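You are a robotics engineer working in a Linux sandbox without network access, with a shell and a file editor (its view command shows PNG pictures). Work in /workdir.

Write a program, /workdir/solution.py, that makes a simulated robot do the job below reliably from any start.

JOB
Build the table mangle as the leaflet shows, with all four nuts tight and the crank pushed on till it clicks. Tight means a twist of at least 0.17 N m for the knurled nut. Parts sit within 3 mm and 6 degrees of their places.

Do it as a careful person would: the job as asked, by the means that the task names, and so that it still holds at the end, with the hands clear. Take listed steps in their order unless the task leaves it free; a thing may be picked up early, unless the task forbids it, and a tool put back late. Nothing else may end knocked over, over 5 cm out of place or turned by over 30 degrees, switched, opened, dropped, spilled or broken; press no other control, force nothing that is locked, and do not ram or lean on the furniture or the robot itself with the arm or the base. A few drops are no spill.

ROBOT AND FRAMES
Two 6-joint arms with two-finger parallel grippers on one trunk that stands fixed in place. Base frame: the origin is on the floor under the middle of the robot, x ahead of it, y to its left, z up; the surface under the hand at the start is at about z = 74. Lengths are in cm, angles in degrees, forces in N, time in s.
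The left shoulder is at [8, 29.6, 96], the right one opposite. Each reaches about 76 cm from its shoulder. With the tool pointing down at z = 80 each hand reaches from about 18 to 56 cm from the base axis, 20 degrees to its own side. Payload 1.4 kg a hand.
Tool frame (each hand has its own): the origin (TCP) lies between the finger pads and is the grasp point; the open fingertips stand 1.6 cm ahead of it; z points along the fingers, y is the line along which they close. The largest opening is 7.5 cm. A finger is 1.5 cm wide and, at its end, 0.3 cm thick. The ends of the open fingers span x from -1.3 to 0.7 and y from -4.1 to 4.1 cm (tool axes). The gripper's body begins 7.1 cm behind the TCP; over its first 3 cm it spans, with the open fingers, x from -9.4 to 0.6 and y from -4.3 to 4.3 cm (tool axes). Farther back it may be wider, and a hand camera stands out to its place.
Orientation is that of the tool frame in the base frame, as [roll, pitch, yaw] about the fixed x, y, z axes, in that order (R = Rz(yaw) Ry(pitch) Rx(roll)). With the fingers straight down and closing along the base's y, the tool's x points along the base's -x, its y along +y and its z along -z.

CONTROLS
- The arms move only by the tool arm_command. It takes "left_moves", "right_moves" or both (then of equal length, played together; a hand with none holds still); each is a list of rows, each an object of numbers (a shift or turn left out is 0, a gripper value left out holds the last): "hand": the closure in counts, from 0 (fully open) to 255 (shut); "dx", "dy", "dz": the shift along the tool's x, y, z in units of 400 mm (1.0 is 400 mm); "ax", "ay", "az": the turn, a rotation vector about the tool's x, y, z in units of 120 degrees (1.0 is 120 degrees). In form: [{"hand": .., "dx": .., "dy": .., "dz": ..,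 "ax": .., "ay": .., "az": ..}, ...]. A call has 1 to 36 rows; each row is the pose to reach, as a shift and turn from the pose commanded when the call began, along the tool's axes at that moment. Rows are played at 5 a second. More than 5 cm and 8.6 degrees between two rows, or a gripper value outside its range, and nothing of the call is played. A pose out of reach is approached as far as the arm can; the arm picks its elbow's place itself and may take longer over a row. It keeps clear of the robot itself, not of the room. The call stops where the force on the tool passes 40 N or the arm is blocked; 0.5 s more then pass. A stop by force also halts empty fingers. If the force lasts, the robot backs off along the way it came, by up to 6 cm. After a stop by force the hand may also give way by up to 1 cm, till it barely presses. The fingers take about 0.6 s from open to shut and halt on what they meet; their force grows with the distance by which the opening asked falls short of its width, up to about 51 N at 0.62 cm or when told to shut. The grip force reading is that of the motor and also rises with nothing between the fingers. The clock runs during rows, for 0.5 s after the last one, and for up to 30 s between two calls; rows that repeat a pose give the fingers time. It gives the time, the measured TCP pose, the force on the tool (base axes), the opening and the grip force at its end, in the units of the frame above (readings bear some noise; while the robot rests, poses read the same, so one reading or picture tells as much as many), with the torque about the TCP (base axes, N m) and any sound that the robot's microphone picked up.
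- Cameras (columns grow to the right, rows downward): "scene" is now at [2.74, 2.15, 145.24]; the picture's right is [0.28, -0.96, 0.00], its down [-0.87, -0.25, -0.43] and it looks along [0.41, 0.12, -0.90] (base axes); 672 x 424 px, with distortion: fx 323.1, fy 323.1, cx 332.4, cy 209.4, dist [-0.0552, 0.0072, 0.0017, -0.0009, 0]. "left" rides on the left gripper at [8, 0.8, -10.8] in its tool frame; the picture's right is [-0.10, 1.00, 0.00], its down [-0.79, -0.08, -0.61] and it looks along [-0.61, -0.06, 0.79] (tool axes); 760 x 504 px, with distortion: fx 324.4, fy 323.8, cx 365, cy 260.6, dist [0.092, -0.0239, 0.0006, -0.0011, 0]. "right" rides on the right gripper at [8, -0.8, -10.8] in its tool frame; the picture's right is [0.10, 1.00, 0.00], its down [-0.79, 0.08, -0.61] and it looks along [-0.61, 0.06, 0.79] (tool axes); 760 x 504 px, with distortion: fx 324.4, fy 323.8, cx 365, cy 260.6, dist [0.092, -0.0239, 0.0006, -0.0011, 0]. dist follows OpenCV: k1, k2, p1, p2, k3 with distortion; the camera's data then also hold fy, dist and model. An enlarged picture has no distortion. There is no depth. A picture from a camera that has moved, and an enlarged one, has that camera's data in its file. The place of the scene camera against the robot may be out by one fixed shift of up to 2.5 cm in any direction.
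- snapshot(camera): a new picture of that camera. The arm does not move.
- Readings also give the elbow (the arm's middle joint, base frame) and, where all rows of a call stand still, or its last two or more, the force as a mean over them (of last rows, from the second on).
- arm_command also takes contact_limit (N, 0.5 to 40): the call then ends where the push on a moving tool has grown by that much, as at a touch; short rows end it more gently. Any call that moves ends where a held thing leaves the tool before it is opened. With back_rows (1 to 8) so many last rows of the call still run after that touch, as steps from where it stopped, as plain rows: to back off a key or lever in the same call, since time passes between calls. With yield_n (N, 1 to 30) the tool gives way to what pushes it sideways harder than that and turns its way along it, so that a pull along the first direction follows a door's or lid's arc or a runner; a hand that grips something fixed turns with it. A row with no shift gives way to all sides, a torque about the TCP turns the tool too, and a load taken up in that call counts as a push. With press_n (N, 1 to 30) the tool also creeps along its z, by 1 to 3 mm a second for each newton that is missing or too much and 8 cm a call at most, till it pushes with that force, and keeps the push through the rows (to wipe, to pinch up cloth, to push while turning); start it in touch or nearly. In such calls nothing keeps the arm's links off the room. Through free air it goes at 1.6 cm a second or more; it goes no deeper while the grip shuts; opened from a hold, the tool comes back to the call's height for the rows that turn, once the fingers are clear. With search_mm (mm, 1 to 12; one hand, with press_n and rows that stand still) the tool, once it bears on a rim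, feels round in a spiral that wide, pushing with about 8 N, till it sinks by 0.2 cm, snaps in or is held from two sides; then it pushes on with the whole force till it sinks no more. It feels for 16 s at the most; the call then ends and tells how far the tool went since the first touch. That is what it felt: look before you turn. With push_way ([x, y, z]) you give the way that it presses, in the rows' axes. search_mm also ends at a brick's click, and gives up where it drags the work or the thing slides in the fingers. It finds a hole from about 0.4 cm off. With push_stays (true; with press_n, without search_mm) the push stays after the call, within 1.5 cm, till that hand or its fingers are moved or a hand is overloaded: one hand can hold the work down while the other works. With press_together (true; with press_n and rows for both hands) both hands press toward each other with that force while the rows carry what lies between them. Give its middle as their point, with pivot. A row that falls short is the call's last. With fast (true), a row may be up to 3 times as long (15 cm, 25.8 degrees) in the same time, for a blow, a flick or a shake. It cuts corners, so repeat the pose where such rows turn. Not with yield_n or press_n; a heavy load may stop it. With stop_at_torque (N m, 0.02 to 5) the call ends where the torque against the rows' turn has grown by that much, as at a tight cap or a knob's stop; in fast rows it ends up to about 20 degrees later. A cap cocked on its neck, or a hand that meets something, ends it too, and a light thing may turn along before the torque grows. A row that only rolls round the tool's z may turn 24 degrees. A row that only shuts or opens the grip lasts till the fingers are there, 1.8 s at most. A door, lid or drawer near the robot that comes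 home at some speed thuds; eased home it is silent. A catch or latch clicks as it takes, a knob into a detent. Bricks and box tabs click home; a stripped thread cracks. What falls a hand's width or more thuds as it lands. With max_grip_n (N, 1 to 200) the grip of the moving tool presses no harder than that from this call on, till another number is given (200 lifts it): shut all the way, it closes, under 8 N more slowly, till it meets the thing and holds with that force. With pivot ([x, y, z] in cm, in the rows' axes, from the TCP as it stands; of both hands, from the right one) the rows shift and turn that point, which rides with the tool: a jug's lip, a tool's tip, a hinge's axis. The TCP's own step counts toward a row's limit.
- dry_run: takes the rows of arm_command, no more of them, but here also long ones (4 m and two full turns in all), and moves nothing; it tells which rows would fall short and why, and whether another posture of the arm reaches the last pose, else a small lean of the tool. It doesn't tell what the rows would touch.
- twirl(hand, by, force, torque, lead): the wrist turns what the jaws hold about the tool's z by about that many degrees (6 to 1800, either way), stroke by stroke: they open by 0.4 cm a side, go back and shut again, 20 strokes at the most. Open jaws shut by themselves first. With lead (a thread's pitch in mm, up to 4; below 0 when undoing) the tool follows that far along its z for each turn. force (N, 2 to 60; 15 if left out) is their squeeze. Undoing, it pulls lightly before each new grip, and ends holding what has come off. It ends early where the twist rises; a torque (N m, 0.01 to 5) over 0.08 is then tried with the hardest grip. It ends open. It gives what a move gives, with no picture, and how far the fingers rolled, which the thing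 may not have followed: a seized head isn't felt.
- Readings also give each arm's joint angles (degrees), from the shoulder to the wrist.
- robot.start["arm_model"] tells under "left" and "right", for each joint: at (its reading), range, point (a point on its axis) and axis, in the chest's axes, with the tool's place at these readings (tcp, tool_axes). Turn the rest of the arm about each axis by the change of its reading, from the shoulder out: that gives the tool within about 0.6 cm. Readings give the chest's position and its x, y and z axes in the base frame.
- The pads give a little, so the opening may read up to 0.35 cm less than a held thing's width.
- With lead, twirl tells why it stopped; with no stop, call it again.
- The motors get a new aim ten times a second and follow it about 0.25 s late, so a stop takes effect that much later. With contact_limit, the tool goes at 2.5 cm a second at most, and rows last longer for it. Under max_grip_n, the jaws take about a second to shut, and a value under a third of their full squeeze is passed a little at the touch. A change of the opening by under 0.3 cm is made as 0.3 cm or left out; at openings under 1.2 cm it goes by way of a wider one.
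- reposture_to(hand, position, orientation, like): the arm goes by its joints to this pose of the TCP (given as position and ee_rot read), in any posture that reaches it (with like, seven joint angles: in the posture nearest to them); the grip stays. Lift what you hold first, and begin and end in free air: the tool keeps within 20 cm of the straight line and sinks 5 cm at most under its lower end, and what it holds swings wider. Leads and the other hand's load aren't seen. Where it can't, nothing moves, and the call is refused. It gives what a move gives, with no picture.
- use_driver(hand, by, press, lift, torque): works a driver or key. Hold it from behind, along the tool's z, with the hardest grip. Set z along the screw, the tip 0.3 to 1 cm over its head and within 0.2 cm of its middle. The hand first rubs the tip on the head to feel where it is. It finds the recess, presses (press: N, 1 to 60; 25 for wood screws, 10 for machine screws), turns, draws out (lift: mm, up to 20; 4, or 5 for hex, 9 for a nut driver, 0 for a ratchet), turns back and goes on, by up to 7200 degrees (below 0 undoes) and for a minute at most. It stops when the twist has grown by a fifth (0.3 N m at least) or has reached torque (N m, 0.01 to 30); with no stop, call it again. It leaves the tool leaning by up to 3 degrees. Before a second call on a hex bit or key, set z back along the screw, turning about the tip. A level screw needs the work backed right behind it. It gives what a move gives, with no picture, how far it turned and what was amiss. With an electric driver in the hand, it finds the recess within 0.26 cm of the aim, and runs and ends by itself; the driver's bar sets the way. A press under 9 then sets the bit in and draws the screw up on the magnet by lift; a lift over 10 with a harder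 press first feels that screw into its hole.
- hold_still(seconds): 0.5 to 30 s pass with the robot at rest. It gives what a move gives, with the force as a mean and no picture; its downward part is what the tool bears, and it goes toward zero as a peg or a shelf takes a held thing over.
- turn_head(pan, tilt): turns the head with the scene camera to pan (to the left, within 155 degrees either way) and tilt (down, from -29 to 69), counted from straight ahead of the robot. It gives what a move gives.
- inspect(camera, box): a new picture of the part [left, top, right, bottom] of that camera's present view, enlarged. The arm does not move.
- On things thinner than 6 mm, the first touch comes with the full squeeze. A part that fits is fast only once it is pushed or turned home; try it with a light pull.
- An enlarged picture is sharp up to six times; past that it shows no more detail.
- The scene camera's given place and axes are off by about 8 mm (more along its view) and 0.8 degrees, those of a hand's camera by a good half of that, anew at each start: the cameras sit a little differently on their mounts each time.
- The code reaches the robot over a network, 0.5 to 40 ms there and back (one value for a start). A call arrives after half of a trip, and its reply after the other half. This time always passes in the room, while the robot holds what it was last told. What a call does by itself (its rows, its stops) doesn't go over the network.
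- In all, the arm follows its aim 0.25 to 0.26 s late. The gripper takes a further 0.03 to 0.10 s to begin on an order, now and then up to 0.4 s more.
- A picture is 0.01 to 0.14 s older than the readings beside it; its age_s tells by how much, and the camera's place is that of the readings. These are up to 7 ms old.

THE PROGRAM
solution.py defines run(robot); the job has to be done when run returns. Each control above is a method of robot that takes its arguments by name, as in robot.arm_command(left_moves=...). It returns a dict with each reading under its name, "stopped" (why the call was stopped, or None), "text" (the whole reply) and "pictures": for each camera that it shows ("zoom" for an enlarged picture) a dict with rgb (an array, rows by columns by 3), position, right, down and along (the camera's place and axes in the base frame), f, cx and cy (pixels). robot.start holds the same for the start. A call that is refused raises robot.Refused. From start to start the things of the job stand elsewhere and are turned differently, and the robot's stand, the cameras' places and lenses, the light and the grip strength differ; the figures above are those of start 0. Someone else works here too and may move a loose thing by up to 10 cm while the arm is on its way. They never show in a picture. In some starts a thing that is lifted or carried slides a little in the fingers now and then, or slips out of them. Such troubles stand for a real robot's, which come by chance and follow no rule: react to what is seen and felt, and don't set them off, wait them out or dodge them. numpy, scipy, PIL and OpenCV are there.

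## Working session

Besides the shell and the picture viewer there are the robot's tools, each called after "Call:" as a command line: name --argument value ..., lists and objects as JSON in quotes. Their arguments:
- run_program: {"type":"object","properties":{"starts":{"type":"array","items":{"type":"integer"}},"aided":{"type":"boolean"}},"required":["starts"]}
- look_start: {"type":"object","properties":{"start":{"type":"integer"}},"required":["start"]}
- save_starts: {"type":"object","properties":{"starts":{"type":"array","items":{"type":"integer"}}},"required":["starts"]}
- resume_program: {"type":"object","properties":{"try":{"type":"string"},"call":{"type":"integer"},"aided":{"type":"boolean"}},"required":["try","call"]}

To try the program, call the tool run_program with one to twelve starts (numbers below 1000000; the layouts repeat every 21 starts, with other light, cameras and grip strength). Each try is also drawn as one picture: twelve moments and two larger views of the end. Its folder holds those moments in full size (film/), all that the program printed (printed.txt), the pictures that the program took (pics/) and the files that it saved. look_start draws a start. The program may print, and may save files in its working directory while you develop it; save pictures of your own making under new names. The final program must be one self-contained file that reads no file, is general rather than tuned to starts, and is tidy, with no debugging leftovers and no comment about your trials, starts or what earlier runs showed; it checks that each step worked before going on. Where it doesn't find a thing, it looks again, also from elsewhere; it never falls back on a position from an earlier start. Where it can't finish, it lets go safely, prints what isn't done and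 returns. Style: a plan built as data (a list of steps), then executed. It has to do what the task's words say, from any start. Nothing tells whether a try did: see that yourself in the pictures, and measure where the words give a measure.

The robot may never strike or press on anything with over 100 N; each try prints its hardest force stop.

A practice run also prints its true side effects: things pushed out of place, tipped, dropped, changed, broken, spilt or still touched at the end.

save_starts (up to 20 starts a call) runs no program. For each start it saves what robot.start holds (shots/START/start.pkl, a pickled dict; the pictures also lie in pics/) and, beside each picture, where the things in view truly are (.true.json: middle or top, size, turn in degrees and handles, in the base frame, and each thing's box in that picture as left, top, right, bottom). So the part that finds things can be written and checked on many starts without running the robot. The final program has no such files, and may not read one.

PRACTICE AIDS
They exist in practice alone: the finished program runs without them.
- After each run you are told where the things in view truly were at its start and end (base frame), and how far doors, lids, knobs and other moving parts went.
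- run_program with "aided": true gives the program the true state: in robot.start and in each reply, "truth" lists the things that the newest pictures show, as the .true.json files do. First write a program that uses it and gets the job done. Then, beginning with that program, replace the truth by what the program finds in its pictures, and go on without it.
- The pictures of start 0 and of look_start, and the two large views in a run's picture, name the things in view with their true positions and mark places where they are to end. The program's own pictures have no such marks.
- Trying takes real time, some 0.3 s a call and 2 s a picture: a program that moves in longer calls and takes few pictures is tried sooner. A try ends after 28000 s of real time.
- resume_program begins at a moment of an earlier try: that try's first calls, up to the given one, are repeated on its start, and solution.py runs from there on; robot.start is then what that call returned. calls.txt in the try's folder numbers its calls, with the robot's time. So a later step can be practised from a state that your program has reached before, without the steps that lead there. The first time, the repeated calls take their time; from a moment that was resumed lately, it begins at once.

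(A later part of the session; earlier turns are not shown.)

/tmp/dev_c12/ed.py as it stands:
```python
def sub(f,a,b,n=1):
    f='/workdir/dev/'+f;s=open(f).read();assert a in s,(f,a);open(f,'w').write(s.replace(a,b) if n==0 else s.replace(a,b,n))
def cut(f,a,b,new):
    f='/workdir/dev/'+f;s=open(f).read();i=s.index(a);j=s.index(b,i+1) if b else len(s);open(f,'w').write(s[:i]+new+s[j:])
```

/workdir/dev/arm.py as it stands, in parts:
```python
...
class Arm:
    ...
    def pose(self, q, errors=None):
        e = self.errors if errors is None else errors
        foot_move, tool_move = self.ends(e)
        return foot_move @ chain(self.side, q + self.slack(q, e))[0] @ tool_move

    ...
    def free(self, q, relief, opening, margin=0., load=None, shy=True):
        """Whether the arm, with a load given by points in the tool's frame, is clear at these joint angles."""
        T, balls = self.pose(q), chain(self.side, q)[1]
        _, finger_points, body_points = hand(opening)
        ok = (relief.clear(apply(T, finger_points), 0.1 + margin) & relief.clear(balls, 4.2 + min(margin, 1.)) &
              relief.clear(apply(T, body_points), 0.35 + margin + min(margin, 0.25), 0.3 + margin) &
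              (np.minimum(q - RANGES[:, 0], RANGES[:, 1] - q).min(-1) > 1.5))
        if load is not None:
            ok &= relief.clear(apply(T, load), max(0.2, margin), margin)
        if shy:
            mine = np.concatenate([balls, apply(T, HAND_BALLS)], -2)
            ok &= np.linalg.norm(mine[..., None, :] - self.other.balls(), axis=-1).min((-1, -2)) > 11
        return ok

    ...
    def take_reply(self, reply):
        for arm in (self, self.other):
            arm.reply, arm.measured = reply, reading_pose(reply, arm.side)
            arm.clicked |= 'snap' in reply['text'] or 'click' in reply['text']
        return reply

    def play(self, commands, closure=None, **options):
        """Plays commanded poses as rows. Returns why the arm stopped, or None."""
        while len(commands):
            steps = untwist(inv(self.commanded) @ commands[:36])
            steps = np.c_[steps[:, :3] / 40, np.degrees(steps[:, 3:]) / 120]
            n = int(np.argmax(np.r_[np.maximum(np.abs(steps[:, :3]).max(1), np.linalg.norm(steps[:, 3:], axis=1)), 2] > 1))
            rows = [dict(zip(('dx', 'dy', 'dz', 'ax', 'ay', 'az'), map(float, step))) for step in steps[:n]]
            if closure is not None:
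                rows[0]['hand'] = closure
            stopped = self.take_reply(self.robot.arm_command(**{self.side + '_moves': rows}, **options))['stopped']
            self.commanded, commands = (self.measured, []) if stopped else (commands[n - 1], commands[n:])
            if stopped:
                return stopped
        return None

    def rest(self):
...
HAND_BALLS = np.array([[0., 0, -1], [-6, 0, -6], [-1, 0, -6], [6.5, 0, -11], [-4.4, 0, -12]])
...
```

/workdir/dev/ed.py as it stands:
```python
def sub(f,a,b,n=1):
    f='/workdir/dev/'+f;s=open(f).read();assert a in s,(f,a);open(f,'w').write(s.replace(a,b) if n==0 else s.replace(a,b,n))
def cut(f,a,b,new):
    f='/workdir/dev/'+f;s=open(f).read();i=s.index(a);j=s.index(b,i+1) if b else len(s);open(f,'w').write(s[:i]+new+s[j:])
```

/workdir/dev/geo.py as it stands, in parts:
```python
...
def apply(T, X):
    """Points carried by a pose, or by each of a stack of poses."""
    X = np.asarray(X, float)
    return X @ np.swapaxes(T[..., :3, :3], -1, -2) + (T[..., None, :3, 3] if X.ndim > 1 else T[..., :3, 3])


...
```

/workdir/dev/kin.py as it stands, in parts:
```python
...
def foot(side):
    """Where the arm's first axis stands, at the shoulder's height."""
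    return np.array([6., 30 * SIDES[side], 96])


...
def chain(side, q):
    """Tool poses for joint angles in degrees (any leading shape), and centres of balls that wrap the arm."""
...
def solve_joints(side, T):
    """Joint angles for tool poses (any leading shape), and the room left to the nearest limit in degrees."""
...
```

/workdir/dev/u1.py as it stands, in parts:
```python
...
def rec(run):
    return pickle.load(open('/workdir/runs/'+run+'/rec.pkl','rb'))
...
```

```bash
cd /workdir/dev && cat look.py devtools.py; ls ../runs | tail -20; grep -n -E '^ *(1320|1321|1322|1323)\b' ../runs/052_start54/calls.txt | cut -c1-600
```

```text
from find import *

# ---------------------------------------------------------------- looking round

SCENE_TILES = [[x, y, x + 240, y + 151] for y in (0, 136, 273) for x in (0, 216, 432)]
LANDMARKS = (FRAME, BOARD, RAIL, PEG_BOARD, TOP_ROLLER, DRIVE_ROLLER)
LARGE = (RAIL, DRIVE_ROLLER, TOP_ROLLER, BOARD, PEG_BOARD, PAN, CRANK)
UNKNOWN_TABLE = Shape([box(16, 100, -70, 110, TABLE, TABLE + STUD_TOP + 1)])


def rectangle_round(*points):
    return cv2.boxPoints(cv2.minAreaRect(np.vstack(points).astype(np.float32))).astype(float)


class Lookout(Stock):
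    """The robot's cameras and the arms that carry them."""

    def __init__(self, robot):
        super().__init__()
        self.robot, self.rng = robot, np.random.default_rng(1)
        self.left, self.right = self.arms = Arm(robot, 'left'), Arm(robot, 'right')
        self.left.other, self.right.other = self.right, self.left
        self.scene = self.scene_tint = self.last_place = None
        self.scene_fix, self.frame_in_scene, self.sightings = np.eye(4), np.eye(4), []

    def relief(self, *without, trunk=True):
        if not self.things:
            return Relief([(UNKNOWN_TABLE, np.eye(4))])
        out = list(without) + [arm.held for arm in self.arms]
        return Relief([(t.shape, t.T) for t in self.things if t not in out], trunk)

    def carry(self, T):
        super().carry(T)
        self.scene_fix = T @ self.scene_fix
        self.sightings = [(arm, q, T @ seen, root) for arm, q, seen, root in self.sightings]

    def park(self, arm, swing=115):
        swing *= SIDES[arm.side]
        T = tool(swing, 8, 0, foot(arm.side) + apply(turn_z(swing), (21, 0, 5)))
        if gap(arm.T, T)[0] > 3:
            arm.travel(T, self.relief())

    def go(self, arm, T, opening=None, relief=None):
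        """Takes an arm to a pose, with the other one out of its way."""
        other = arm.other
        if np.linalg.norm(other.balls()[:, None] - np.linspace(foot(arm.side), T[:3, 3], 6), axis=2).min() < 28:
            self.park(other, 45)
        arm.travel(T, relief or self.relief(), opening)

    def scene_view(self, points=None, spare=2., shade=3.):
        """The whole scene in a sharp picture, or the part of it that shows some points.

        What lies less than shade from the arms counts as hidden."""
        if points is None:
            self.scene = self.robot.snapshot(camera='scene')['pictures']['scene']
            view = stitch(self.scene, [self.robot.inspect(camera='scene', box=b)['pictures']['zoom'] for b in SCENE_TILES])
        else:
            area = picture_box(self.scene, apply(inv(self.scene_fix @ View(self.scene).T), points), spare)
            view = View(self.robot.inspect(camera='scene', box=area)['pictures']['zoom'])
        view.T, view.cover = self.scene_fix @ view.T, [(ROBOT_BODY, np.eye(4), 0.5)] + self.left.bulk(shade) + self.right.bulk(shade)
        return view

    def scan(self, view, point, tint, *without, detail=22.):
        """Makes a view of the table near a point ready for a search for unknown things."""
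        steps = np.arange(-1, 1, 0.02) * 0.6 * view.size[0] / view.f * np.linalg.norm(view.T[:3, 3] - point)
        region = np.array([(point[0] + a, point[1] + b, TABLE) for a in steps for b in steps])
        scan = Scan(view.shrunk(detail * np.linalg.norm(view.T[:3, 3] - point) / view.f), region, tint)
        self.screen(scan, *without)
        return scan

    def map_table(self):
        """Finds the table and the large things on it with the scene camera."""
        for arm in self.arms:
            self.park(arm)
        ahead = heading(self.robot.start['pictures']['scene']['along'])
        for pan in (ahead, 20., 45., -5.):
            self.robot.turn_head(pan=float(pan), tilt=58.)
            view = self.scene_view(shade=1.5)
            cover, view.cover, self.things = view.cover, [], []
            scan = Scan(view, TABLE_MIDDLE)
            self.outline, self.scene_tint = scan.table(), scan.white[1:]
            for kind in (FRAME, LEAFLET, BOARD, PEG_BOARD, RAIL):
                self.find_large(scan, kind, 1.5)
            if self.of_kind(FRAME):
                break
        else:
            self.things = []
            raise Trouble('the frame is not to be seen')
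        for _ in range(2):
            T = true_level(view, self.things) @ inv(view.T)
            self.carry(T)
            view.T = T @ view.T
        self.things, scan = [], Scan(view, TABLE_MIDDLE)
        for kind in (FRAME, LEAFLET):
            self.find_large(scan, kind)
        scan.hide_all(cover[1:])
        self.outline = rectangle_round(scan.table())
        scan.keep_to(self.outline)
        for kind in LARGE:
            self.find_large(scan, kind)
        self.outline = rectangle_round(self.outline, *(apply(t.T, t.shape.corners)[:, :2] for t in self.of_kind(RAIL, PEG_BOARD)))
        trace('map', *[t.kind.name for t in self.things], view=view, items=[(t.shape, t.T) for t in self.things])  #DEV
        if not self.of_kind(FRAME):
            self.things = []
            raise Trouble('the frame is not to be seen')

    def take_in(self, scan, enlarge, farthest):
        """Adds the missing things that a scan shows, and notes the bare table in it."""
        for kind in self.missing(LARGE):
            self.find_large(scan, kind, 0.3)
        self.find_small(scan, enlarge)
        low, high = scan.view.project(self.grid), scan.view.project(self.grid + (0, 0, 2))
        self.seen |= (scan.view.inside(low, 8) & scan.view.inside(high, 8) & ~lookup(scan.hidden, low) &
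                      (np.linalg.norm(self.grid - scan.eye, axis=-1) < farthest))
        trace('missing', *[k.name for k in self.missing()], view=scan.view, items=[(t.shape, t.T) for t in self.things])  #DEV

    def survey(self):
        """Checks the map against the scene camera and looks for what is missing."""
        for arm in self.arms:
            self.park(arm)
        view = self.scene_view()
        scan = Scan(view, TABLE_MIDDLE, self.scene_tint)
        self.screen(scan)
        scan.keep_to(self.outline)
        self.take_in(scan, lambda point: self.scan(self.scene_view(point[None]), point, self.scene_tint), 150)

    def refind_frame(self):
        """Looks for the frame afresh with the scene camera."""
        for arm in self.arms:
            self.park(arm)
        scan = Scan(self.scene_view(), TABLE_MIDDLE, self.scene_tint)
        spots = table_grid(0.7, self.frame.T[:2, 3] - 13, self.frame.T[:2, 3] + 13).reshape(-1, 3)
        found = scan.best(FRAME, spots, 0.5, 8)
        if found and found[0].score > 0.25:
            self.set_frame(on_table(level(FRAME.nearest(found[0].T, self.frame.T))))

    def take_stock(self, kinds):
        """Looks for the missing things of some kinds."""
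        for search in (self.survey, lambda: self.sweep(kinds, self.last_place)):
            if self.missing(kinds):
                search()

    def viewpoints(self, arm, points, near, far, margin=3., n=4000):
        """Reachable tool poses from which the camera sees most of some points, with their joint angles."""
        u, middle = self.rng.uniform, points.mean(0)
        outward = heading(middle - foot(arm.side))
        R = (spin(2, np.radians(outward + u(-115, 115, n))) @ spin(1, np.radians(u(-42, 25, n))) @
             spin(0, np.radians(u(-25, 25, n))) @ TOOL_DOWN[:3, :3])
        aim = apply(arm.mount, unit(np.c_[u(-0.3, 0.3, n), u(-0.3, 0.5, n), np.ones(n)]) * u(near, far, (n, 1)))
        T = np.tile(np.eye(4), (n, 1, 1))
        T[:, :3, :3], T[:, :3, 3] = R, middle - (R @ aim[..., None])[..., 0]
        q, room = arm.joints(T)
        T, q = T[room > 5], q[room > 5]
        ok = arm.free(q, self.relief(), FULL_OPENING, margin, shy=False)
        T, q = T[ok][:300], q[ok][:300]
        camera = View(arm.camera, arm.mount)
        uv = camera.pixels(apply(inv(T @ arm.mount), points))
        seen = camera.inside(uv, 15) & (lookup(camera.mask(hand(FULL_OPENING)[0], np.eye(4)), uv) == 0)
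        eyes = np.repeat((T @ arm.mount)[:, :3, 3], len(points), 0)
        for shape, U in [(ROBOT_BODY, np.eye(4))] + [(t.shape, t.T) for t in self.things if not t.kind.small]:
            if shape.distance(apply(inv(U), points)).mean() > 0.3:
                X = apply(inv(U), np.tile(points, (len(T), 1)))
                seen &= ~shape.blocks(X, apply(inv(U), eyes), 0.2).reshape(seen.shape)
        share = seen.mean(1)
        ok = (share > 0.85 * share.max(initial=0)) & (share > 0.2)
        return T[ok], q[ok]

    def visit(self, points, near, far, arms=None):
        """Brings a hand's camera to where it looks down on some points. Returns the arm, or None."""
        middle = points.mean(0)
        for arm in arms or sorted(self.arms, key=lambda a: np.linalg.norm(middle - foot(a.side)) - 8 * (a is self.left)):
            for stretch in (1, 1.6):
                T, q = self.viewpoints(arm, points, near, far * stretch) if arm.held is None else ([], [])
                if len(T):
                    rays = (T @ arm.mount)[:, :3, 3] - middle
                    cost = (np.abs(unit(rays)[:, 2] - 0.82) * 200 + np.linalg.norm(rays, axis=1) * 2 +
                            np.abs(q - arm.q)[:, 3:].max(1) / 4)
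                    self.go(arm, T[np.argmin(cost)], FULL_OPENING)
                    return arm
        return None

    def sweep(self, kinds, near=None, looks=10):
        """Looks with the hands' cameras at the unseen parts of the table till some kinds are all found."""
        reach = np.min([np.linalg.norm((self.grid - foot(side))[..., :2], axis=-1) for side in SIDES], 0)
        open_ = (inset(self.outline, self.grid) > -3) & (reach < 70) & (self.relief().under(self.grid, 0.6) < TABLE + 1.3 + 3 * self.dropped)
        for _ in range(looks):
            wanted = self.missing(kinds)
            unseen = open_ & ~self.seen
            if not wanted or not unseen.any():
                break
            likely = [near] if near is not None else [t.centre for t in self.things if t.kind.small == wanted[0].small]
            distance = np.linalg.norm(self.grid[:, :, None, :2] - np.array(likely + [foot('left')])[:, :2], axis=-1)
            weight = unseen * (0.02 + np.exp(-distance[..., :max(1, len(likely))].min(-1) / (8 if wanted[0].small else 25)))
            weight = cv2.GaussianBlur(weight, (0, 0), 3 if wanted[0].small else 6) * unseen
            middle = self.grid.reshape(-1, 3)[np.argmax(weight)]
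            patch = unseen & (np.linalg.norm(self.grid - middle, axis=-1) < 10)
            points = self.grid[patch][::max(1, patch.sum() // 25)] + (0, 0, 1)
            open_ &= np.linalg.norm(self.grid - middle, axis=-1) > 5
            arm = self.visit(points, 22, 30)
            if arm:
                view = arm.look(points, 5 if wanted[0].small else 14)
                self.take_in(self.scan(view, middle, arm.tint, detail=13),
                             lambda point: self.scan(arm.look(point[None], 3.5), point, arm.tint), 50)

    def sight(self, arm, thing, spread):
        """Finds a landmark although the camera may point some degrees wrong, and learns the arm's errors from it."""
        view = arm.look(apply(thing.T, thing.shape.corners), 1 + spread / 2)
        eye = shift(*view.T[:3, 3])
        grid = np.arange(-spread, spread + 0.1, 1.5)
        starts = [eye @ pose(rot(view.T[:3, :3] @ np.radians([a, b, 0]))) @ inv(eye) @ thing.T for a in grid for b in grid]
        score, T, information = best_fit([view], thing.shape, starts, stiffness(2, 3), 0.45, self.cover(thing))
        trace('sight', arm.side, thing.kind.name, score, gap(T, thing.T), view=view, items=[(thing.shape, T)])  #DEV
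        if score < 0.42:
            return False
        A = adjoint(inv(view.tool) @ T)
        doubt = A @ (np.linalg.inv(information) + np.linalg.inv(stiffness(0.12, 0.25))) @ A.T
        root = np.linalg.cholesky(np.linalg.inv(doubt + np.linalg.inv(stiffness(0.08, 0.2)))).T
        self.sightings.append((arm, view.q, thing.T @ inv(T) @ view.tool, root))
        if arm.tint is None:
            arm.tint = Scan(view, table_grid(0.5).reshape(-1, 3)).white[1:]
        self.carry(fit_errors(self.arms, self.sightings))
        return True

    def calibrate(self, arm, count):
        """Looks at landmarks from poses spread over the arm's reach."""
        marks = [t for t in self.of_kind(*LANDMARKS) if np.linalg.norm((t.centre - foot(arm.side))[:2]) < 62 or t is self.frame]
        for _ in range(count + 4):
            known = [s[1] for s in self.sightings if s[0] is arm]
            if len(known) >= count:
                break
            options = []
            for thing in [self.frame] if len(known) < 2 else self.rng.permutation(marks)[:3]:
                skin = apply(thing.T, thing.kind.skin[::len(thing.kind.skin) // 20])
                T, q = self.viewpoints(arm, skin, 20, 34 if known and thing is not self.frame else 55, 3. if known else 7.)
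                apart = np.linalg.norm((q[:, None] - np.array(known + [arm.q])) * (2, 1, 1, 1, 1.5, 0.7), axis=2).min(1)
                options += [(a - np.abs(p - arm.q).max() / 5, U, thing) for a, U, p in zip(apart, T, q)]
            if options:
                _, T, thing = max(options, key=lambda o: o[0])
                self.go(arm, T, FULL_OPENING)
                self.sight(arm, thing, 3 if len(known) > 1 else 9)
        if sum(s[0] is arm for s in self.sightings) < count / 2:
            raise Trouble(f'the {arm.side} camera does not find the things that the scene camera shows')
from job import *
import pickle,time,os,traceback,io,json
np.set_printoptions(precision=2,suppress=True,linewidth=200)
UNITS=np.array([1,1,1,57.3,57.3,57.3])
DEV=dict(log=None,n=0,calls=0,t0=time.time(),robot=None)
def overlay(view,items):
    img=view.rgb.copy()
    for sh,T in items:
        t=Trace(view,sh,T,.1,in_sight(view,sh,T,(),700))
        for u,c in zip(t.uv,t.contour): cv2.circle(img,tuple(int(a) for a in np.round(u*16)),10,(0,255,0) if c else (0,255,255),-1,cv2.LINE_AA,4)
    return img
def trace(*a,view=None,items=()):
    if DEV['log'] is None: DEV['log']=open('log.txt','w');os.makedirs('dbg',exist_ok=True)
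    def f(x):
        if isinstance(x,(float,np.floating)): return '%.2f'%x
        if isinstance(x,tuple): return '('+' '.join(map(f,x))+')'
        if isinstance(x,np.ndarray) and x.ndim==1: return '['+' '.join('%.2f'%v for v in x)+']'
        return str(x)
    s='c%d %s'%(DEV['calls'],' '.join(map(f,a)))
    if view is not None:
        DEV['n']+=1;s+=' #%d'%DEV['n'];cv2.imwrite('dbg/%03d.jpg'%DEV['n'],overlay(view,items)[...,::-1],[1,85])
        pickle.dump(dict(call=getattr(view,'call',None),T=view.T,f=view.f,c=view.c,tool=getattr(view,'tool',None),width=getattr(view,'width',None),items=[T for _,T in items],text=s),open('dbg/%03d.pkl'%DEV['n'],'wb'))
    print(s,file=DEV['log'],flush=True)
class Counted:
    def __init__(s,r): s._r=r;s.start=r.start;s.Refused=r.Refused;s.truth={}
    def __getattr__(s,name):
        f=getattr(s._r,name)
        def g(**k):
            r=f(**k);DEV['calls']+=1;s.last=r
            if r.get('truth'): s.truth=r['truth']
            if r.get('stopped') or name in('twirl',) or any(w in r.get('text','') for w in('sound','click','thud','crack','heard','short','reach','clear','itself')): trace('REPLY',name,{a:b for a,b in k.items() if 'moves' not in a},' | '.join(l for l in r['text'].split('\n') if not l.startswith(('left_','right_','chest','head','truth','left joints','right joints')))[:600])
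            return r
        return g
_look=Arm.look
def _look2(self,*a,**k):
    v=_look(self,*a,**k);v.call=DEV['calls'];v.width=self.opening;return v
Arm.look=_look2
NAMES={'mangle frame':FRAME,'coil spring':SPRING,'wide peg board':PEG_BOARD,**{k.name:k for k in PARTS}}
def from_truth(t):
    k=NAMES[t['name']];c=np.array(t['centre'])
    R=turn_z(t['yaw']-90) if 'roller' in k.name else turn_z(t['yaw'])
    return Thing(k,shift(*c)@R@shift(*-k.shape.centre))
class _P(pickle.Pickler):
    def persistent_id(s,o):
        if isinstance(o,Kind): return ('kind',o.name)
        if isinstance(o,Counted): return ('robot',0)
        if isinstance(o,Shape):
            for k in PARTS+FIXTURES:
                if k.shape is o: return ('shape',k.name)
        if isinstance(o,type) and o.__module__==Shop.__module__: return ('class',o.__name__)
        if isinstance(o,dict) and 'pictures' in o and 'text' in o: return ('reply',0)
def save_state(shop,tag):
    shop.left.take_reply(shop.robot.hold_still(seconds=0.5))
    with open('state_%s.pkl'%tag,'wb') as f:
        _P(f).dump((DEV['calls'],shop))
    trace('STATE',tag,'t=%.0f'%shop.left.reply['t'],'real=%.0f'%(time.time()-DEV['t0']),'cpu=%.0f'%time.process_time(),'MB=%d'%(__import__('resource').getrusage(0).ru_maxrss/1024))
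def load_state(path,robot):
    class U(pickle.Unpickler):
        def persistent_load(s,p):
            K={k.name:k for k in PARTS+FIXTURES}
            return {'kind':lambda:K[p[1]],'shape':lambda:K[p[1]].shape,'robot':lambda:robot,'class':lambda:globals()[p[1]],'reply':lambda:robot.start}[p[0]]()
    DEV['calls'],shop=U(open('/workdir/runs/'+path,'rb')).load();shop.__class__=Fitter;DEV['shop']=shop
    shop.ghosts=getattr(shop,'ghosts',[]);shop.dropped=getattr(shop,'dropped',False);shop.frame_in_scene=getattr(shop,'frame_in_scene',np.eye(4))
    for a in shop.arms: a.shunned=getattr(a,'shunned',[]);a.clicked=getattr(a,'clicked',False);a.measured=reading_pose(robot.start,a.side) if a.side+'_position' in robot.start else a.measured
    if len(shop.left.errors)!=len(ERROR_MEAN):
        for a in shop.arms: a.errors=ERROR_MEAN*ERROR_SIGNS[a.side]
        shop.carry(fit_errors(shop.arms,shop.sightings))
    return shop
def upright(shop):
    for t in shop.of_kind(WOOD):
        if t.T[2,2]<-.5: t.T=WOOD.turned_over(t.T)
REC=[]
_play=Arm.play
def _play2(self,commands,*a,**k):
    r=_play(self,commands,*a,**k)
    REC.append((DEV['calls'],self.side,np.array(commands[-1]),self.measured,np.array(self['wrist_force']),np.array(self['torque']),self['width'],r))
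    return r
Arm.play=_play2
def guarded(f):
    def run(robot):
        robot=Counted(robot)
        try: f(robot)
        except Exception: trace(traceback.format_exc())
        pickle.dump(REC,open('rec.pkl','wb'));trace('END real=%.0f'%(time.time()-DEV['t0']))
    return run
def dbg_view(run,n):
    import glob
    d=glob.glob('/workdir/runs/%03d_*'%run)[0];m=pickle.load(open(d+'/dbg/%03d.pkl'%n,'rb'))
    js=[(f,json.load(open(f))) for f in sorted(glob.glob(d+'/pics/*_zoom.json'))]
    ref=cv2.imread(d+'/dbg/%03d.jpg'%n).astype(float)
    c=[(np.abs(cv2.imread(f[:-4]+'png')-ref).mean(),f,j) for f,j in js if abs(j['f']-m['f'])<.6 and abs(j['cx']-m['c'][0])<.6 and abs(j['cy']-m['c'][1])<.6]
    _,f,j=min(c,key=lambda x:x[0]);v=View(dict(j,rgb=cv2.imread(f[:-4]+'png')[...,::-1]),m['T'])
    v.tool,v.items,v.width,v.file=m['tool'],m['items'],m['width'],f
    if v.tool is not None: v.cover=[(hand(v.width)[0],v.tool,.12)]
    return v
def truth(robot,*names,fresh=True):
    t=robot.snapshot(camera='scene')['truth'] if fresh else robot.truth;F=[x for x in t if x['name']=='mangle frame'][0];c=np.array(F['centre'])-(0,0,10.7)
    yaw=F['yaw'] if 'shop' not in DEV or abs(wrap(F['yaw']-level(DEV['shop'].frame.T)[2]))<90 else F['yaw']+180
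    for x in t:
        if any(n in x['name'] for n in names):
            p=apply(turn_z(-yaw),np.array(x['centre'])-c)
            if abs(p[1])<11 and abs(p[0])<26: trace('  TRUE',x['name'],p,wrap(x['yaw']-yaw),'tilt',x.get('tilt'),np.array(x.get('foot_top_z',[74,74]))-74)
def frame_truth(shop,T):
    if not shop.robot.truth: return []
    F=[x for x in shop.robot.snapshot(camera='scene')['truth'] if x['name']=='mangle frame'][0];c=apply(T,FRAME.shape.centre)
    return ['TRUE',np.array(F['centre'])-c,(F['yaw']-level(T)[2]+90)%180-90,'tilt',F.get('tilt')]
_gauge=Fitter.gauge
def _gauge2(self,arm,first):
    _gauge(self,arm,first);t=self.robot.truth;th=arm.held
    F=[x for x in t if x['name']=='mangle frame'] if t else []
    c=[x for x in t if NAMES.get(x['name']) is th.kind] if F else []
    if c:
        F=F[0];yaw=F['yaw']+180*(abs(wrap(F['yaw']-level(self.frame.T)[2]))>90);mine=apply(inv(self.frame.T),th.centre)
        e=min([mine-apply(turn_z(-yaw),np.array(x['centre'])-F['centre']+(0,0,10.7)) for x in c],key=np.linalg.norm);trace('  ERR',th.kind.name,e,'tilt',np.degrees(np.arccos(abs(th.T[2,2]))),[x.get('tilt') for x in c])
Fitter.gauge=_gauge2
def do_steps(shop,robot,steps,tries=4):
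    for i in steps:
        trace('STEP',i,PLAN[i].action,PLAN[i].kind.name)
        try: shop.persist(getattr(shop,PLAN[i].action),PLAN[i],tries=tries)
        except Exception as e:
            trace('FAILED',i,traceback.format_exc() if not isinstance(e,Trouble) else e)
            try: shop.recover(e)
            except Exception: trace(traceback.format_exc())
            if i<6: raise
        if robot.truth and i: truth(robot,PLAN[i].kind.name,*['roller','crank']*(i>20))
        save_state(shop,str(i))
048_start44
049_start49
050_start49
051_start47
051_start50
051_start51
051_start52
051_start53
051_start54
051_start59
051_start61
051_start69
051_start81
052_start51
052_start54
052_start58
052_start59
052_start63
052_start69
052_start81
1320:1320 2324.8 s hold_still
1321:1321 2328.7 s arm_command
1322:1322 2332.4 s arm_command
1323:1323 2333.8 s arm_command
```

```bash
cd /workdir; grep -h -E '^c(1321|1322) REPLY' runs/052_start54/log.txt | cut -c1-700; echo; grep -h 'REPLY' runs/05[12]*/log.txt | grep -E 'short' | sed -E 's/^c[0-9]+ //; s/[0-9.-]+/N/g' | cut -c1-330 | sort | uniq -c | sort -rn | head -20
```

```text
c1321 REPLY arm_command {} t: 2328.7 | right hand out of reach, approached as far as the arm can: row 7 (row 7: the arm would meet the other arm; short by 0.9 cm and 3.0 degrees) | stops so far: 1, the hardest at 44 N
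c1322 REPLY arm_command {} t: 2332.4 | stops so far: 2, the hardest at 49 N | stopped in row 12 (right hand): the force on the tool passed its limit at 49 N (the readings are from after the stop); the commanded pose is now the measured one

      5 REPLY arm_command {} t: N | left hand out of reach, approached as far as the arm can: row N (row N: the arm would meet the robot's body; short by N cm and N degrees) | stops so far: N, the hardest at N N
      5 REPLY arm_command {} t: N | left hand out of reach, approached as far as the arm can: row N (row N: the arm would meet the robot's body; short by N cm and N degrees) | stops so far: N
      4 REPLY arm_command {} t: N | left hand out of reach, approached as far as the arm can: row N (row N: the arm would meet the robot's body; short by N cm and N degrees)
      1 REPLY arm_command {} t: N | right hand out of reach, approached as far as the arm can: row N (row N: the arm would meet the robot's body; short by N cm and N degrees)
      1 REPLY arm_command {} t: N | right hand out of reach, approached as far as the arm can: row N (row N: the arm would meet the other arm; short by N cm and N degrees) | stops so far: N, the hardest at N N
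```

```bash
cd /workdir; for f in runs/05[12]*/log.txt; do grep -A1 -E 'REPLY.*short by' $f | sed -E 's/REPLY arm_command \{\} t: [0-9.]+ \| //; s/hand out of reach, approached as far as the arm can//; s/\| stops so far.*//' | grep -v '^--' | cut -c1-150 | sed "s|^|${f:5:11} |"; done
```

```text
052_start54 c208 left : row 12 (row 12: the arm would meet the robot's body; short by 0.4 cm and 1.0 degrees)
052_start54 c209 drag -17.24 3.82 [9.90 14.10 -0.30] [-1.36 0.65 -0.51] 1.77 [1.16 2.08 -0.10] [4.46 0.71 1.32] TRUE [1.43 2.35 -0.04] -0.54 tilt 0
052_start54 c210 left : row 1 (row 1: the arm would meet the robot's body; short by 0.4 cm and 1.0 degrees)
052_start54 c211 drag -18.44 4.08 [8.60 15.10 0.50] [-1.42 0.62 -0.56] 1.77 [1.16 2.08 -0.10] [4.46 0.71 1.32] TRUE [1.43 2.35 -0.04] -0.54 tilt 0
052_start54 c1098 left : row 5 (row 5: the arm would meet the robot's body; short by 0.9 cm and 0.0 degrees) 
052_start54 c1099 TROUBLE the left arm does not get where it is sent
052_start54 c1321 right : row 7 (row 7: the arm would meet the other arm; short by 0.9 cm and 3.0 degrees) 
052_start54 c1322 stops so far: 2, the hardest at 49 N | stopped in row 12 (right hand): the force on the tool passed its limit at 49 N (the readings are from aft
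052_start58 c257 right : row 1 (row 1: the arm would meet the robot's body; short by 0.6 cm and 0.0 degrees)
052_start58 c258 TROUBLE the right arm does not get where it is sent
052_start63 c204 left : row 6 (row 6: the arm would meet the robot's body; short by 0.3 cm and 0.0 degrees)
052_start63 c205 drag -24.03 -4.81 [24.40 9.80 -0.20] [-0.35 0.61 -0.27] 1.64 [1.23 1.02 -0.22] [0.39 1.30 -1.67] TRUE [2.25 0.80 -0.14] -3.15 tilt 0
052_start63 c206 left : row 1 (row 1: the arm would meet the robot's body; short by 0.8 cm and 2.0 degrees)
052_start63 c207 drag -26.21 -5.24 [24.00 9.90 0.60] [-0.35 0.69 -0.34] 1.64 [1.23 1.02 -0.22] [0.39 1.30 -1.67] TRUE [2.25 0.80 -0.14] -3.15 tilt 0
052_start63 c240 left : row 12 (row 12: the arm would meet the robot's body; short by 1.1 cm and 3.0 degrees) 
052_start63 c241 drag -28.00 -5.01 [23.00 6.20 -0.20] [-0.29 0.55 -0.50] 1.61 [-0.99 -0.17 -0.29] [-0.41 2.20 -0.01] TRUE [0.07 0.03 -0.18] 0.06 tilt 0
052_start63 c242 left : row 5 (row 5: the arm would meet the robot's body; short by 0.3 cm and 1.0 degrees) 
052_start63 c243 drag -26.96 -5.28 [24.40 8.30 -0.30] [-0.35 0.56 -0.50] 1.61 [0.73 0.84 -0.27] [-0.43 2.15 -2.88] TRUE [1.67 0.32 -0.18] -2.88 tilt 0
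052_start63 c244 left : row 3 (row 3: the arm would meet the robot's body; short by 0.3 cm and 0.0 degrees) 
052_start63 c245 drag -28.61 -6.11 [23.80 7.80 -0.10] [-0.32 0.55 -0.47] 1.61 [2.47 1.85 -0.26] [-0.48 2.17 -5.64] TRUE [3.31 0.66 -0.18] -5.64 tilt 0
052_start63 c286 left : row 4 (row 4: the arm would meet the robot's body; short by 0.3 cm and 0.0 degrees) 
052_start63 c287 drag -24.10 -10.15 [21.60 12.50 -0.60] [-0.41 0.19 -0.14] 1.58 [0.44 1.27 -0.21] [-0.81 2.72 -4.02] TRUE [1.26 0.84 -0.15] -4.17 tilt 0
052_start63 c288 left : row 3 (row 3: the arm would meet the robot's body; short by 0.3 cm and 0.0 degrees) 
052_start63 c289 drag -26.07 -11.16 [21.60 11.50 -0.30] [-0.41 0.19 -0.22] 1.58 [1.86 2.69 -0.20] [-0.89 2.73 -7.58] TRUE [2.56 1.37 -0.14] -7.73 tilt 0
052_start69 c350 left : row 12 (row 12: the arm would meet the robot's body; short by 0.3 cm and 1.0 degrees) 
052_start69 c351 drag -14.15 -10.31 [10.20 14.70 0.30] [-0.67 0.03 -0.31] 1.60 [0.77 0.24 -0.33] [-1.06 0.24 -2.93] TRUE [0.56 0.59 -0.10] -3.08 tilt 0
052_start69 c369 left : row 6 (row 6: the arm would meet the robot's body; short by 0.4 cm and 1.0 degrees) 
052_start69 c370 drag -19.05 -2.51 [1.00 1.80 15.70] [0.21 -0.31 0.05] 1.60 [-0.63 -0.33 -0.44] [-0.90 1.37 0.27] TRUE [0.01 0.09 -0.10] 0.14 tilt 0
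052_start69 c371 left : row 6 (row 6: the arm would meet the robot's body; short by 0.3 cm and 2.0 degrees) 
052_start69 c372 drag -18.98 -0.99 [1.10 1.70 16.50] [0.17 -0.20 0.05] 1.60 [1.31 0.19 -0.46] [-1.00 1.34 -4.09] TRUE [0.94 0.16 -0.11] -4.22 tilt 0
052_start69 c373 left : row 1 (row 1: the arm would meet the robot's body; short by 0.6 cm and 1.0 degrees) 
052_start69 c374 drag -20.36 -1.06 [0.00 1.50 15.20] [0.17 -0.19 0.05] 1.60 [1.31 0.19 -0.46] [-1.00 1.34 -4.09] TRUE [0.94 0.16 -0.11] -4.22 tilt 0
```

```bash
cd /workdir/dev && export PYTHONPATH=.:$PYTHONPATH && cat kin.py | sed -n 1,60p; cat u5.py | head -40; cat > /tmp/t1.py <<'E'
from u5 import *
R=rec('052_start54')
r=[x for x in R if 1315<=x[0]<=1323]
for x in r: print(x[0],x[1],x[2][:3,3],x[3][:3,3],x[3][:3,2],x[3][:3,0])
l=[x for x in R if x[0]<1321 and x[1]=='left'][-1]
ql=solve_joints('left',l[3])[0]; qr=solve_joints('right',[x for x in r if x[0]==1321][0][3])[0]
def balls(s,q):
    T,b=chain(s,q);return np.vstack([b,apply(T,HAND_BALLS)])
a,b=balls('left',ql),balls('right',qr)
print(a);print(b);D=np.linalg.norm(a[:,None]-b,axis=2);print(D.min(),np.unravel_index(D.argmin(),D.shape))
print(np.linalg.norm(b-foot('left'),axis=1))
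E
python3 /tmp/t1.py
```

```text
from geo import *

# ---------------------------------------------------------------- the arms

SIDES = {'left': 1, 'right': -1}
RANGES = np.array([[-148, 173], [-88, 118], [2, 175], [-88, 88], [2, 178], [-118, 118]], float)
UPPER_ARM, FOREARM, WRIST = 26.4, math.hypot(24.5, 6), 7.4
TOOL_DOWN = pose(np.diag([-1., 1, -1]))
FULL_OPENING, TIP = 7.5, 1.55
# Cross sections of a finger: z, back edge x, inner and outer y counted from the pad.
FINGER = [(1.47, -0.1, 0, 0.2), (1.45, -0.39, 0, 0.25), (0.6, -1.19, 0, 0.39), (-0.4, -2.04, 0, 0.58),
          (-1.4, -2.87, 0, 0.81), (-2.2, -3.66, 0.1, 1.12), (-3.1, -4.5, 0.15, 1.52), (-4.2, -5.91, 0.25, 1.98),
          (-5.1, -8.2, 0.29, 2.34)]
FINGER_FRONT = 0.64


def foot(side):
    """Where the arm's first axis stands, at the shoulder's height."""
    return np.array([6., 30 * SIDES[side], 96])


def tool(yaw=0., lean=0., roll=0., at=(0, 0, 0)):
    """Tool pose: fingers down, leaned forward about the closing line, rolled sideways, then yawed."""
    return shift(*at) @ turn_z(yaw) @ turn_y(-lean) @ turn_x(roll) @ TOOL_DOWN


def spin(axis, angle):
    R = np.zeros(np.shape(angle) + (3, 3))
    i, j = (axis + 1) % 3, (axis + 2) % 3
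    R[..., axis, axis] = 1
    R[..., i, i] = R[..., j, j] = np.cos(angle)
    R[..., j, i] = np.sin(angle)
    R[..., i, j] = -R[..., j, i]
    return R


def chain(side, q):
    """Tool poses for joint angles in degrees (any leading shape), and centres of balls that wrap the arm."""
    s, a = SIDES[side], np.radians(q)
    base = spin(2, -s * a[..., 0])
    upper = base @ spin(1, a[..., 1])
    fore = upper @ spin(1, a[..., 2])
    wrist = fore @ spin(1, a[..., 3])
    R = wrist @ spin(0, -s * a[..., 4]) @ spin(1, a[..., 5]) @ np.array([[1., 0, 0], [0, 0, -s], [0, s, 0]])
    elbow = foot(side) + 2 * base[..., 0] + UPPER_ARM * upper[..., 2]
    fourth = elbow + fore @ np.array([-6, 0, 24.5])
    fifth = fourth + WRIST * wrist[..., 2]
    T = np.zeros(R.shape[:-2] + (4, 4))
    T[..., :3, :3], T[..., :3, 3], T[..., 3, 3] = R, fifth + R @ np.array([4.4, 0, 16.63]), 1
    balls = [elbow, fourth, fifth, fifth - 3.5 * wrist[..., 0], fifth - 7 * wrist[..., 0]]
    balls += [elbow + fore @ np.array([-6, 0, k]) for k in (6., 12., 18.)] + [elbow - 9 * upper[..., 2]]
    return T, np.stack(balls, -2)


def solve_joints(side, T):
    """Joint angles for tool poses (any leading shape), and the room left to the nearest limit in degrees."""
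    s = SIDES[side]
    x, z = T[..., :3, 0], T[..., :3, 2]
    wrist = T[..., :3, 3] - 16.63 * z - 4.4 * x - foot(side)
    azimuth = np.arctan2(wrist[..., 1], wrist[..., 0])
from u1 import *
def draw(shop,drags=(),k=4):
    img=np.full((150*k,110*k,3),255,np.uint8)
    P=lambda X:np.round(np.c_[(X[:,0]+10)*k,(100-X[:,1])*k]).astype(np.int32)
    cv2.polylines(img,[P(shop.outline)],True,(0,0,0))
    for so in ROBOT_BODY.solids: cv2.fillConvexPoly(img,cv2.convexHull(P(so.corners)),(150,150,150))
    for t in sorted(shop.things,key=lambda t:t.kind not in FIXTURES):
        for so in t.shape.solids: cv2.fillConvexPoly(img,cv2.convexHull(P(apply(t.T,so.corners))),(0,0,200) if t.kind is FRAME else (60,120,160) if t.kind in FIXTURES else (0,130,0))
    for d in drags:
        p=apply(d.poses[-1],np.c_[FOOTPRINT.real,FOOTPRINT.imag,0*FOOTPRINT.real]);cv2.polylines(img,[cv2.convexHull(P(p))],True,(255,0,0))
    return img
if __name__=='__main__':
    import move
    out=[]
    for p in ('046_start35/state_map.pkl','046_start35/state_0.pkl','046_start35/state_5.pkl'):
        shop=st(p);d,th=shop.frame_ways([],[],0.3);print([(int(x.hold),int(np.angle(x.step,deg=True)),2*len(x.poses)-2) for x in d],[x.kind.name for x in th],level(d[-1].poses[-1]) if d else None)
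        out.append(draw(shop,d))
    cv2.imwrite('../pics/m.png',np.hstack(out))
1315 right [26.05 20.33 86.63] [26.11 20.24 86.37] [ 0.14  0.41 -0.9 ] [-0.28 -0.85 -0.44]
1316 right [26.06 20.26 89.63] [26.2  20.34 89.41] [ 0.14  0.42 -0.9 ] [-0.28 -0.85 -0.44]
1322 right [ 20.28 -46.28 101.38] [27.27 17.75 90.74] [-0.06  0.76 -0.64] [-0.4  -0.61 -0.69]
1323 right [27.29 17.61 98.75] [24.52 18.09 91.02] [-0.16  0.75 -0.65] [-0.36 -0.65 -0.67]Traceback (most recent call last):
  File "/tmp/t1.py", line 6, in <module>
    ql=solve_joints('left',l[3])[0]; qr=solve_joints('right',[x for x in r if x[0]==1321][0][3])[0]
                                                             ~~~~~~~~~~~~~~~~~~~~~~~~~~~~^^^
IndexError: list index out of range
```

```bash
cd /workdir/dev && export PYTHONPATH=.:$PYTHONPATH && cat > /tmp/t1.py <<'E'
from u5 import *
R=rec('052_start54')
l=[x for x in R if x[0]<1321 and x[1]=='left'][-1]
ql=solve_joints('left',l[3])[0]; qr=np.array([68,50,53,50,89,-3.])
def balls(s,q):
    T,b=chain(s,q);return np.vstack([b,apply(T,HAND_BALLS)])
a,b=balls('left',ql),balls('right',qr)
print(ql);print(np.c_[a,b]);D=np.linalg.norm(a[:,None]-b,axis=2);print(D.min(),np.unravel_index(D.argmin(),D.shape))
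print(np.linalg.norm(b-foot('left'),axis=1))
E
python3 /tmp/t1.py; grep -n "ROBOT_BODY" *.py | grep -E '^(geo|kin|parts|space)' ; sed -n 1,75p space.py
```

```text
[-48.49 -14.36 107.95  72.79  89.51  -5.33]
[[  2.99  26.6  121.58  14.33  -9.39 112.97]
 [ 19.44  45.19 126.03  23.77  13.99 113.3 ]
 [ 20.6   46.49 118.84  25.03  17.11 106.71]
 [ 22.85  49.04 119.66  26.2   20.   108.3 ]
 [ 25.11  51.58 120.48  27.37  22.89 109.89]
 [  7.2   31.36 127.19  17.02  -2.72 117.47]
 [ 11.17  35.84 126.81  19.21   2.7  116.12]
 [ 15.14  40.33 126.44  21.4    8.12 114.77]
 [  4.47  28.27 112.86  11.74 -15.79 107.18]
 [ 20.01  46.24 102.61  26.18  20.07  90.79]
 [ 23.46  49.36 108.88  27.12  23.    97.97]
 [ 19.91  46.05 107.71  25.7   18.78  95.7 ]
 [ 13.76  40.23 110.8   22.8   10.31  96.74]
 [ 21.35  47.28 114.34  25.74  19.08 102.59]]
22.056938581021477 (np.int64(12), np.int64(4))
[43.69 29.52 25.36 25.68 26.46 40.66 36.4  32.68 47.48 23.09 22.34 22.67 25.89 23.5 ]
space.py:6:ROBOT_BODY = Shape([box(-4, 16, -42, 42, 79, 85)] + [cone(2, foot(side)[:2], 4.5, 4.5, 85, 99) for side in SIDES])
space.py:42:        for shape, T in items + [(ROBOT_BODY, np.eye(4)), (ROBOT_NECK, np.eye(4))] * trunk:
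from parts import *

# ---------------------------------------------------------------- free space

CELL, CORNER, CELLS = 0.2, np.array([-40., -90.]), (720, 1040)
ROBOT_BODY = Shape([box(-4, 16, -42, 42, 79, 85)] + [cone(2, foot(side)[:2], 4.5, 4.5, 85, 99) for side in SIDES])
ROBOT_NECK = Shape([cone(2, (0, 0), 5, 5, 85, 152)])


def cell_of(X):
    ij = np.round((X[..., :2] - CORNER) / CELL).astype(int)
    return np.clip(ij[..., 0], 0, CELLS[0] - 1), np.clip(ij[..., 1], 0, CELLS[1] - 1)


def stamp(heights, shape, T):
    """Raises a height map to the top of a shape."""
    for solid in shape.solids:
        corners = apply(T, solid.corners)
        (i0, i1), (j0, j1) = cell_of(np.array([corners.min(0) - CELL, corners.max(0) + CELL]))
        x, y = np.ogrid[i0:i1 + 1, j0:j1 + 1]
        top, bottom = np.inf, -np.inf
        for a, b, c, d in solid.planes @ inv(T):
            z = (CELL / 2 * math.hypot(a, b) - d - a * (x * CELL + CORNER[0]) - b * (y * CELL + CORNER[1]))
            if c >= 0:
                top = np.minimum(top, z / max(c, 1e-6))
            else:
                bottom = np.maximum(bottom, z / min(c, -1e-6))
        top = np.where(top >= bottom, np.minimum(top, corners[:, 2].max()), 0)
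        heights[i0:i1 + 1, j0:j1 + 1] = np.maximum(heights[i0:i1 + 1, j0:j1 + 1], top)


def disc(radius):
    n = int(radius + 0.5)
    return (np.hypot(*np.ogrid[-n:n + 1, -n:n + 1]) <= radius + 0.3).astype(np.uint8)


class Relief:
    """Height map of the table, the robot's trunk and some shapes."""

    def __init__(self, items, trunk=True):
        self.heights = np.full(CELLS, TABLE, np.float32)
        for shape, T in items + [(ROBOT_BODY, np.eye(4)), (ROBOT_NECK, np.eye(4))] * trunk:
            stamp(self.heights, shape, T)
        self._swollen = {}

    def under(self, X, radius):
        """The greatest height within a radius of each point."""
        pool = 1 if radius < 1.5 else 4
        if radius not in self._swollen:
            heights = self.heights.reshape(CELLS[0] // pool, pool, -1, pool).max((1, 3))
            self._swollen[radius] = cv2.dilate(heights, disc(radius / CELL / pool))
        i, j = cell_of(X)
        return self._swollen[radius][i // pool, j // pool]

    def clear(self, X, radius, above=None):
        """Whether balls about the points (last but one axis) all stay above the relief."""
        return (X[..., 2] - (radius if above is None else above) > self.under(X, radius)).all(-1)


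def line_of(a, b, pace):
    """Steps from a to b, both included, none longer than pace in any coordinate."""
    return np.linspace(a, b, max(1, math.ceil(np.max(np.abs(b - a) / pace))) + 1)


def find_route(a, b, free, pace, spread, rng, tries=500):
    """Corners of a short route from a to b along which free holds, or None."""
    def open_between(p, q):
        steps = line_of(p, q, pace)[1:-1]
        return not len(steps) or (free(steps[::3]).all() and free(steps).all())

    def length(route):
        return np.linalg.norm(np.diff(route, axis=0) / pace, axis=1).sum()

    if open_between(a, b):
        return [a, b]
```

```bash
cd /workdir/dev && export PYTHONPATH=.:$PYTHONPATH && python3 - <<'E'
from ed import *
sub('arm.py',"""            stopped = self.take_reply(self.robot.arm_command(**{self.side + '_moves': rows}, **options))['stopped']
            self.commanded, commands = (self.measured, []) if stopped else (commands[n - 1], commands[n:])
            if stopped:
                return stopped
        return None
""","""            reply = self.take_reply(self.robot.arm_command(**{self.side + '_moves': rows}, **options))
            if 'out of reach' in reply['text']:
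                self.shunned.append(self.pose(solve_joints(self.side, commands[-1])[0]))
            if reply['stopped'] or 'out of reach' in reply['text']:
                self.commanded = self.measured
                return reply['stopped'] or 'it would meet the robot itself'
            self.commanded, commands = commands[n - 1], commands[n:]
        return None
""")
sub('arm.py',"axis=-1).min((-1, -2)) > 11","axis=-1).min((-1, -2)) > 11 + margin")
E
grep -n "ed\b" ed.py | head -3; grep -h -E 'REPLY' ../runs/05[12]*/log.txt | grep -v 'short by' | sed -E 's/^c[0-9]+ //; s/[0-9.-]+/N/g; s/REPLY [a-z_]+ \{[^}]*\}//; s/\| stops so far[^|]*//' | cut -c1-230 | sort | uniq -c | sort -rn | head -20
```

```text
     25  t: N | stopped in row N (left hand): the torque grew by the amount asked; the commanded pose is now the measured one
      8  t: N | stopped in row N (left hand): the force on the tool passed its limit at N N (the readings are from after the stop); the commanded pose is now the measured one
      4  t: N | stopped in row N (right hand): the held thing left the tool; the commanded pose is now the measured one
      4  t: N | stopped in row N (right hand): the force on the tool passed its limit at N N (the readings are from after the stop); the commanded pose is now the measured one
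      3  t: N | stopped in row N (left hand): the held thing left the tool; the commanded pose is now the measured one
      2  t: N | heard: thud | stopped in row N (left hand): the held thing left the tool; the commanded pose is now the measured one
      2  t: N | heard: snap 
      1  t: N | stopped in row N (right hand): the torque grew by the amount asked; the commanded pose is now the measured one
      1  t: N | stopped in row N (right hand): the force on the tool changed by as much as was asked; the commanded pose now lies on the row's line, as far along as the tool got
      1  t: N | stopped in row N (right hand): the arm was blocked; the commanded pose is now the measured one
      1  t: N | stopped in row N (left hand): the force on the tool changed by as much as was asked; the commanded pose now lies on the row's line, as far along as the tool got
      1  t: N | stopped in row N (left hand): the arm was blocked; the commanded pose is now the measured one
      1  t: N | heard: thud | stopped in row N (right hand): the held thing left the tool; the commanded pose is now the measured one
      1  t: N | heard: snap
```

```bash
cd /workdir; for f in runs/05[12]*/log.txt; do echo $f $(grep STATE $f | tail -1) $(grep -c TROUBLE $f); done; free -m; df -h /workdir | tail -1; du -sh runs
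```

```text
runs/052_start51/log.txt c1588 STATE 15 t=2724 real=4126 cpu=503 MB=749 17
runs/052_start54/log.txt c1625 STATE 25 t=2764 real=4516 cpu=376 MB=535 5
runs/052_start58/log.txt c1838 STATE 25 t=3189 real=4870 cpu=450 MB=455 17
runs/052_start59/log.txt c162 STATE 0 t=357 real=600 cpu=158 MB=525 9
runs/052_start63/log.txt c2490 STATE 25 t=3941 real=5735 cpu=921 MB=738 62
runs/052_start69/log.txt c1765 STATE 25 t=3182 real=4959 cpu=478 MB=589 5
runs/052_start81/log.txt c1241 STATE 17 t=2112 real=3376 cpu=299 MB=617 13
               total        used        free      shared  buff/cache   available
Mem:            3984         369        3301          13         559        3614
Swap:              0           0           0
/dev/vda        252G  4.8G   77G   6% /
3.2G	runs
```

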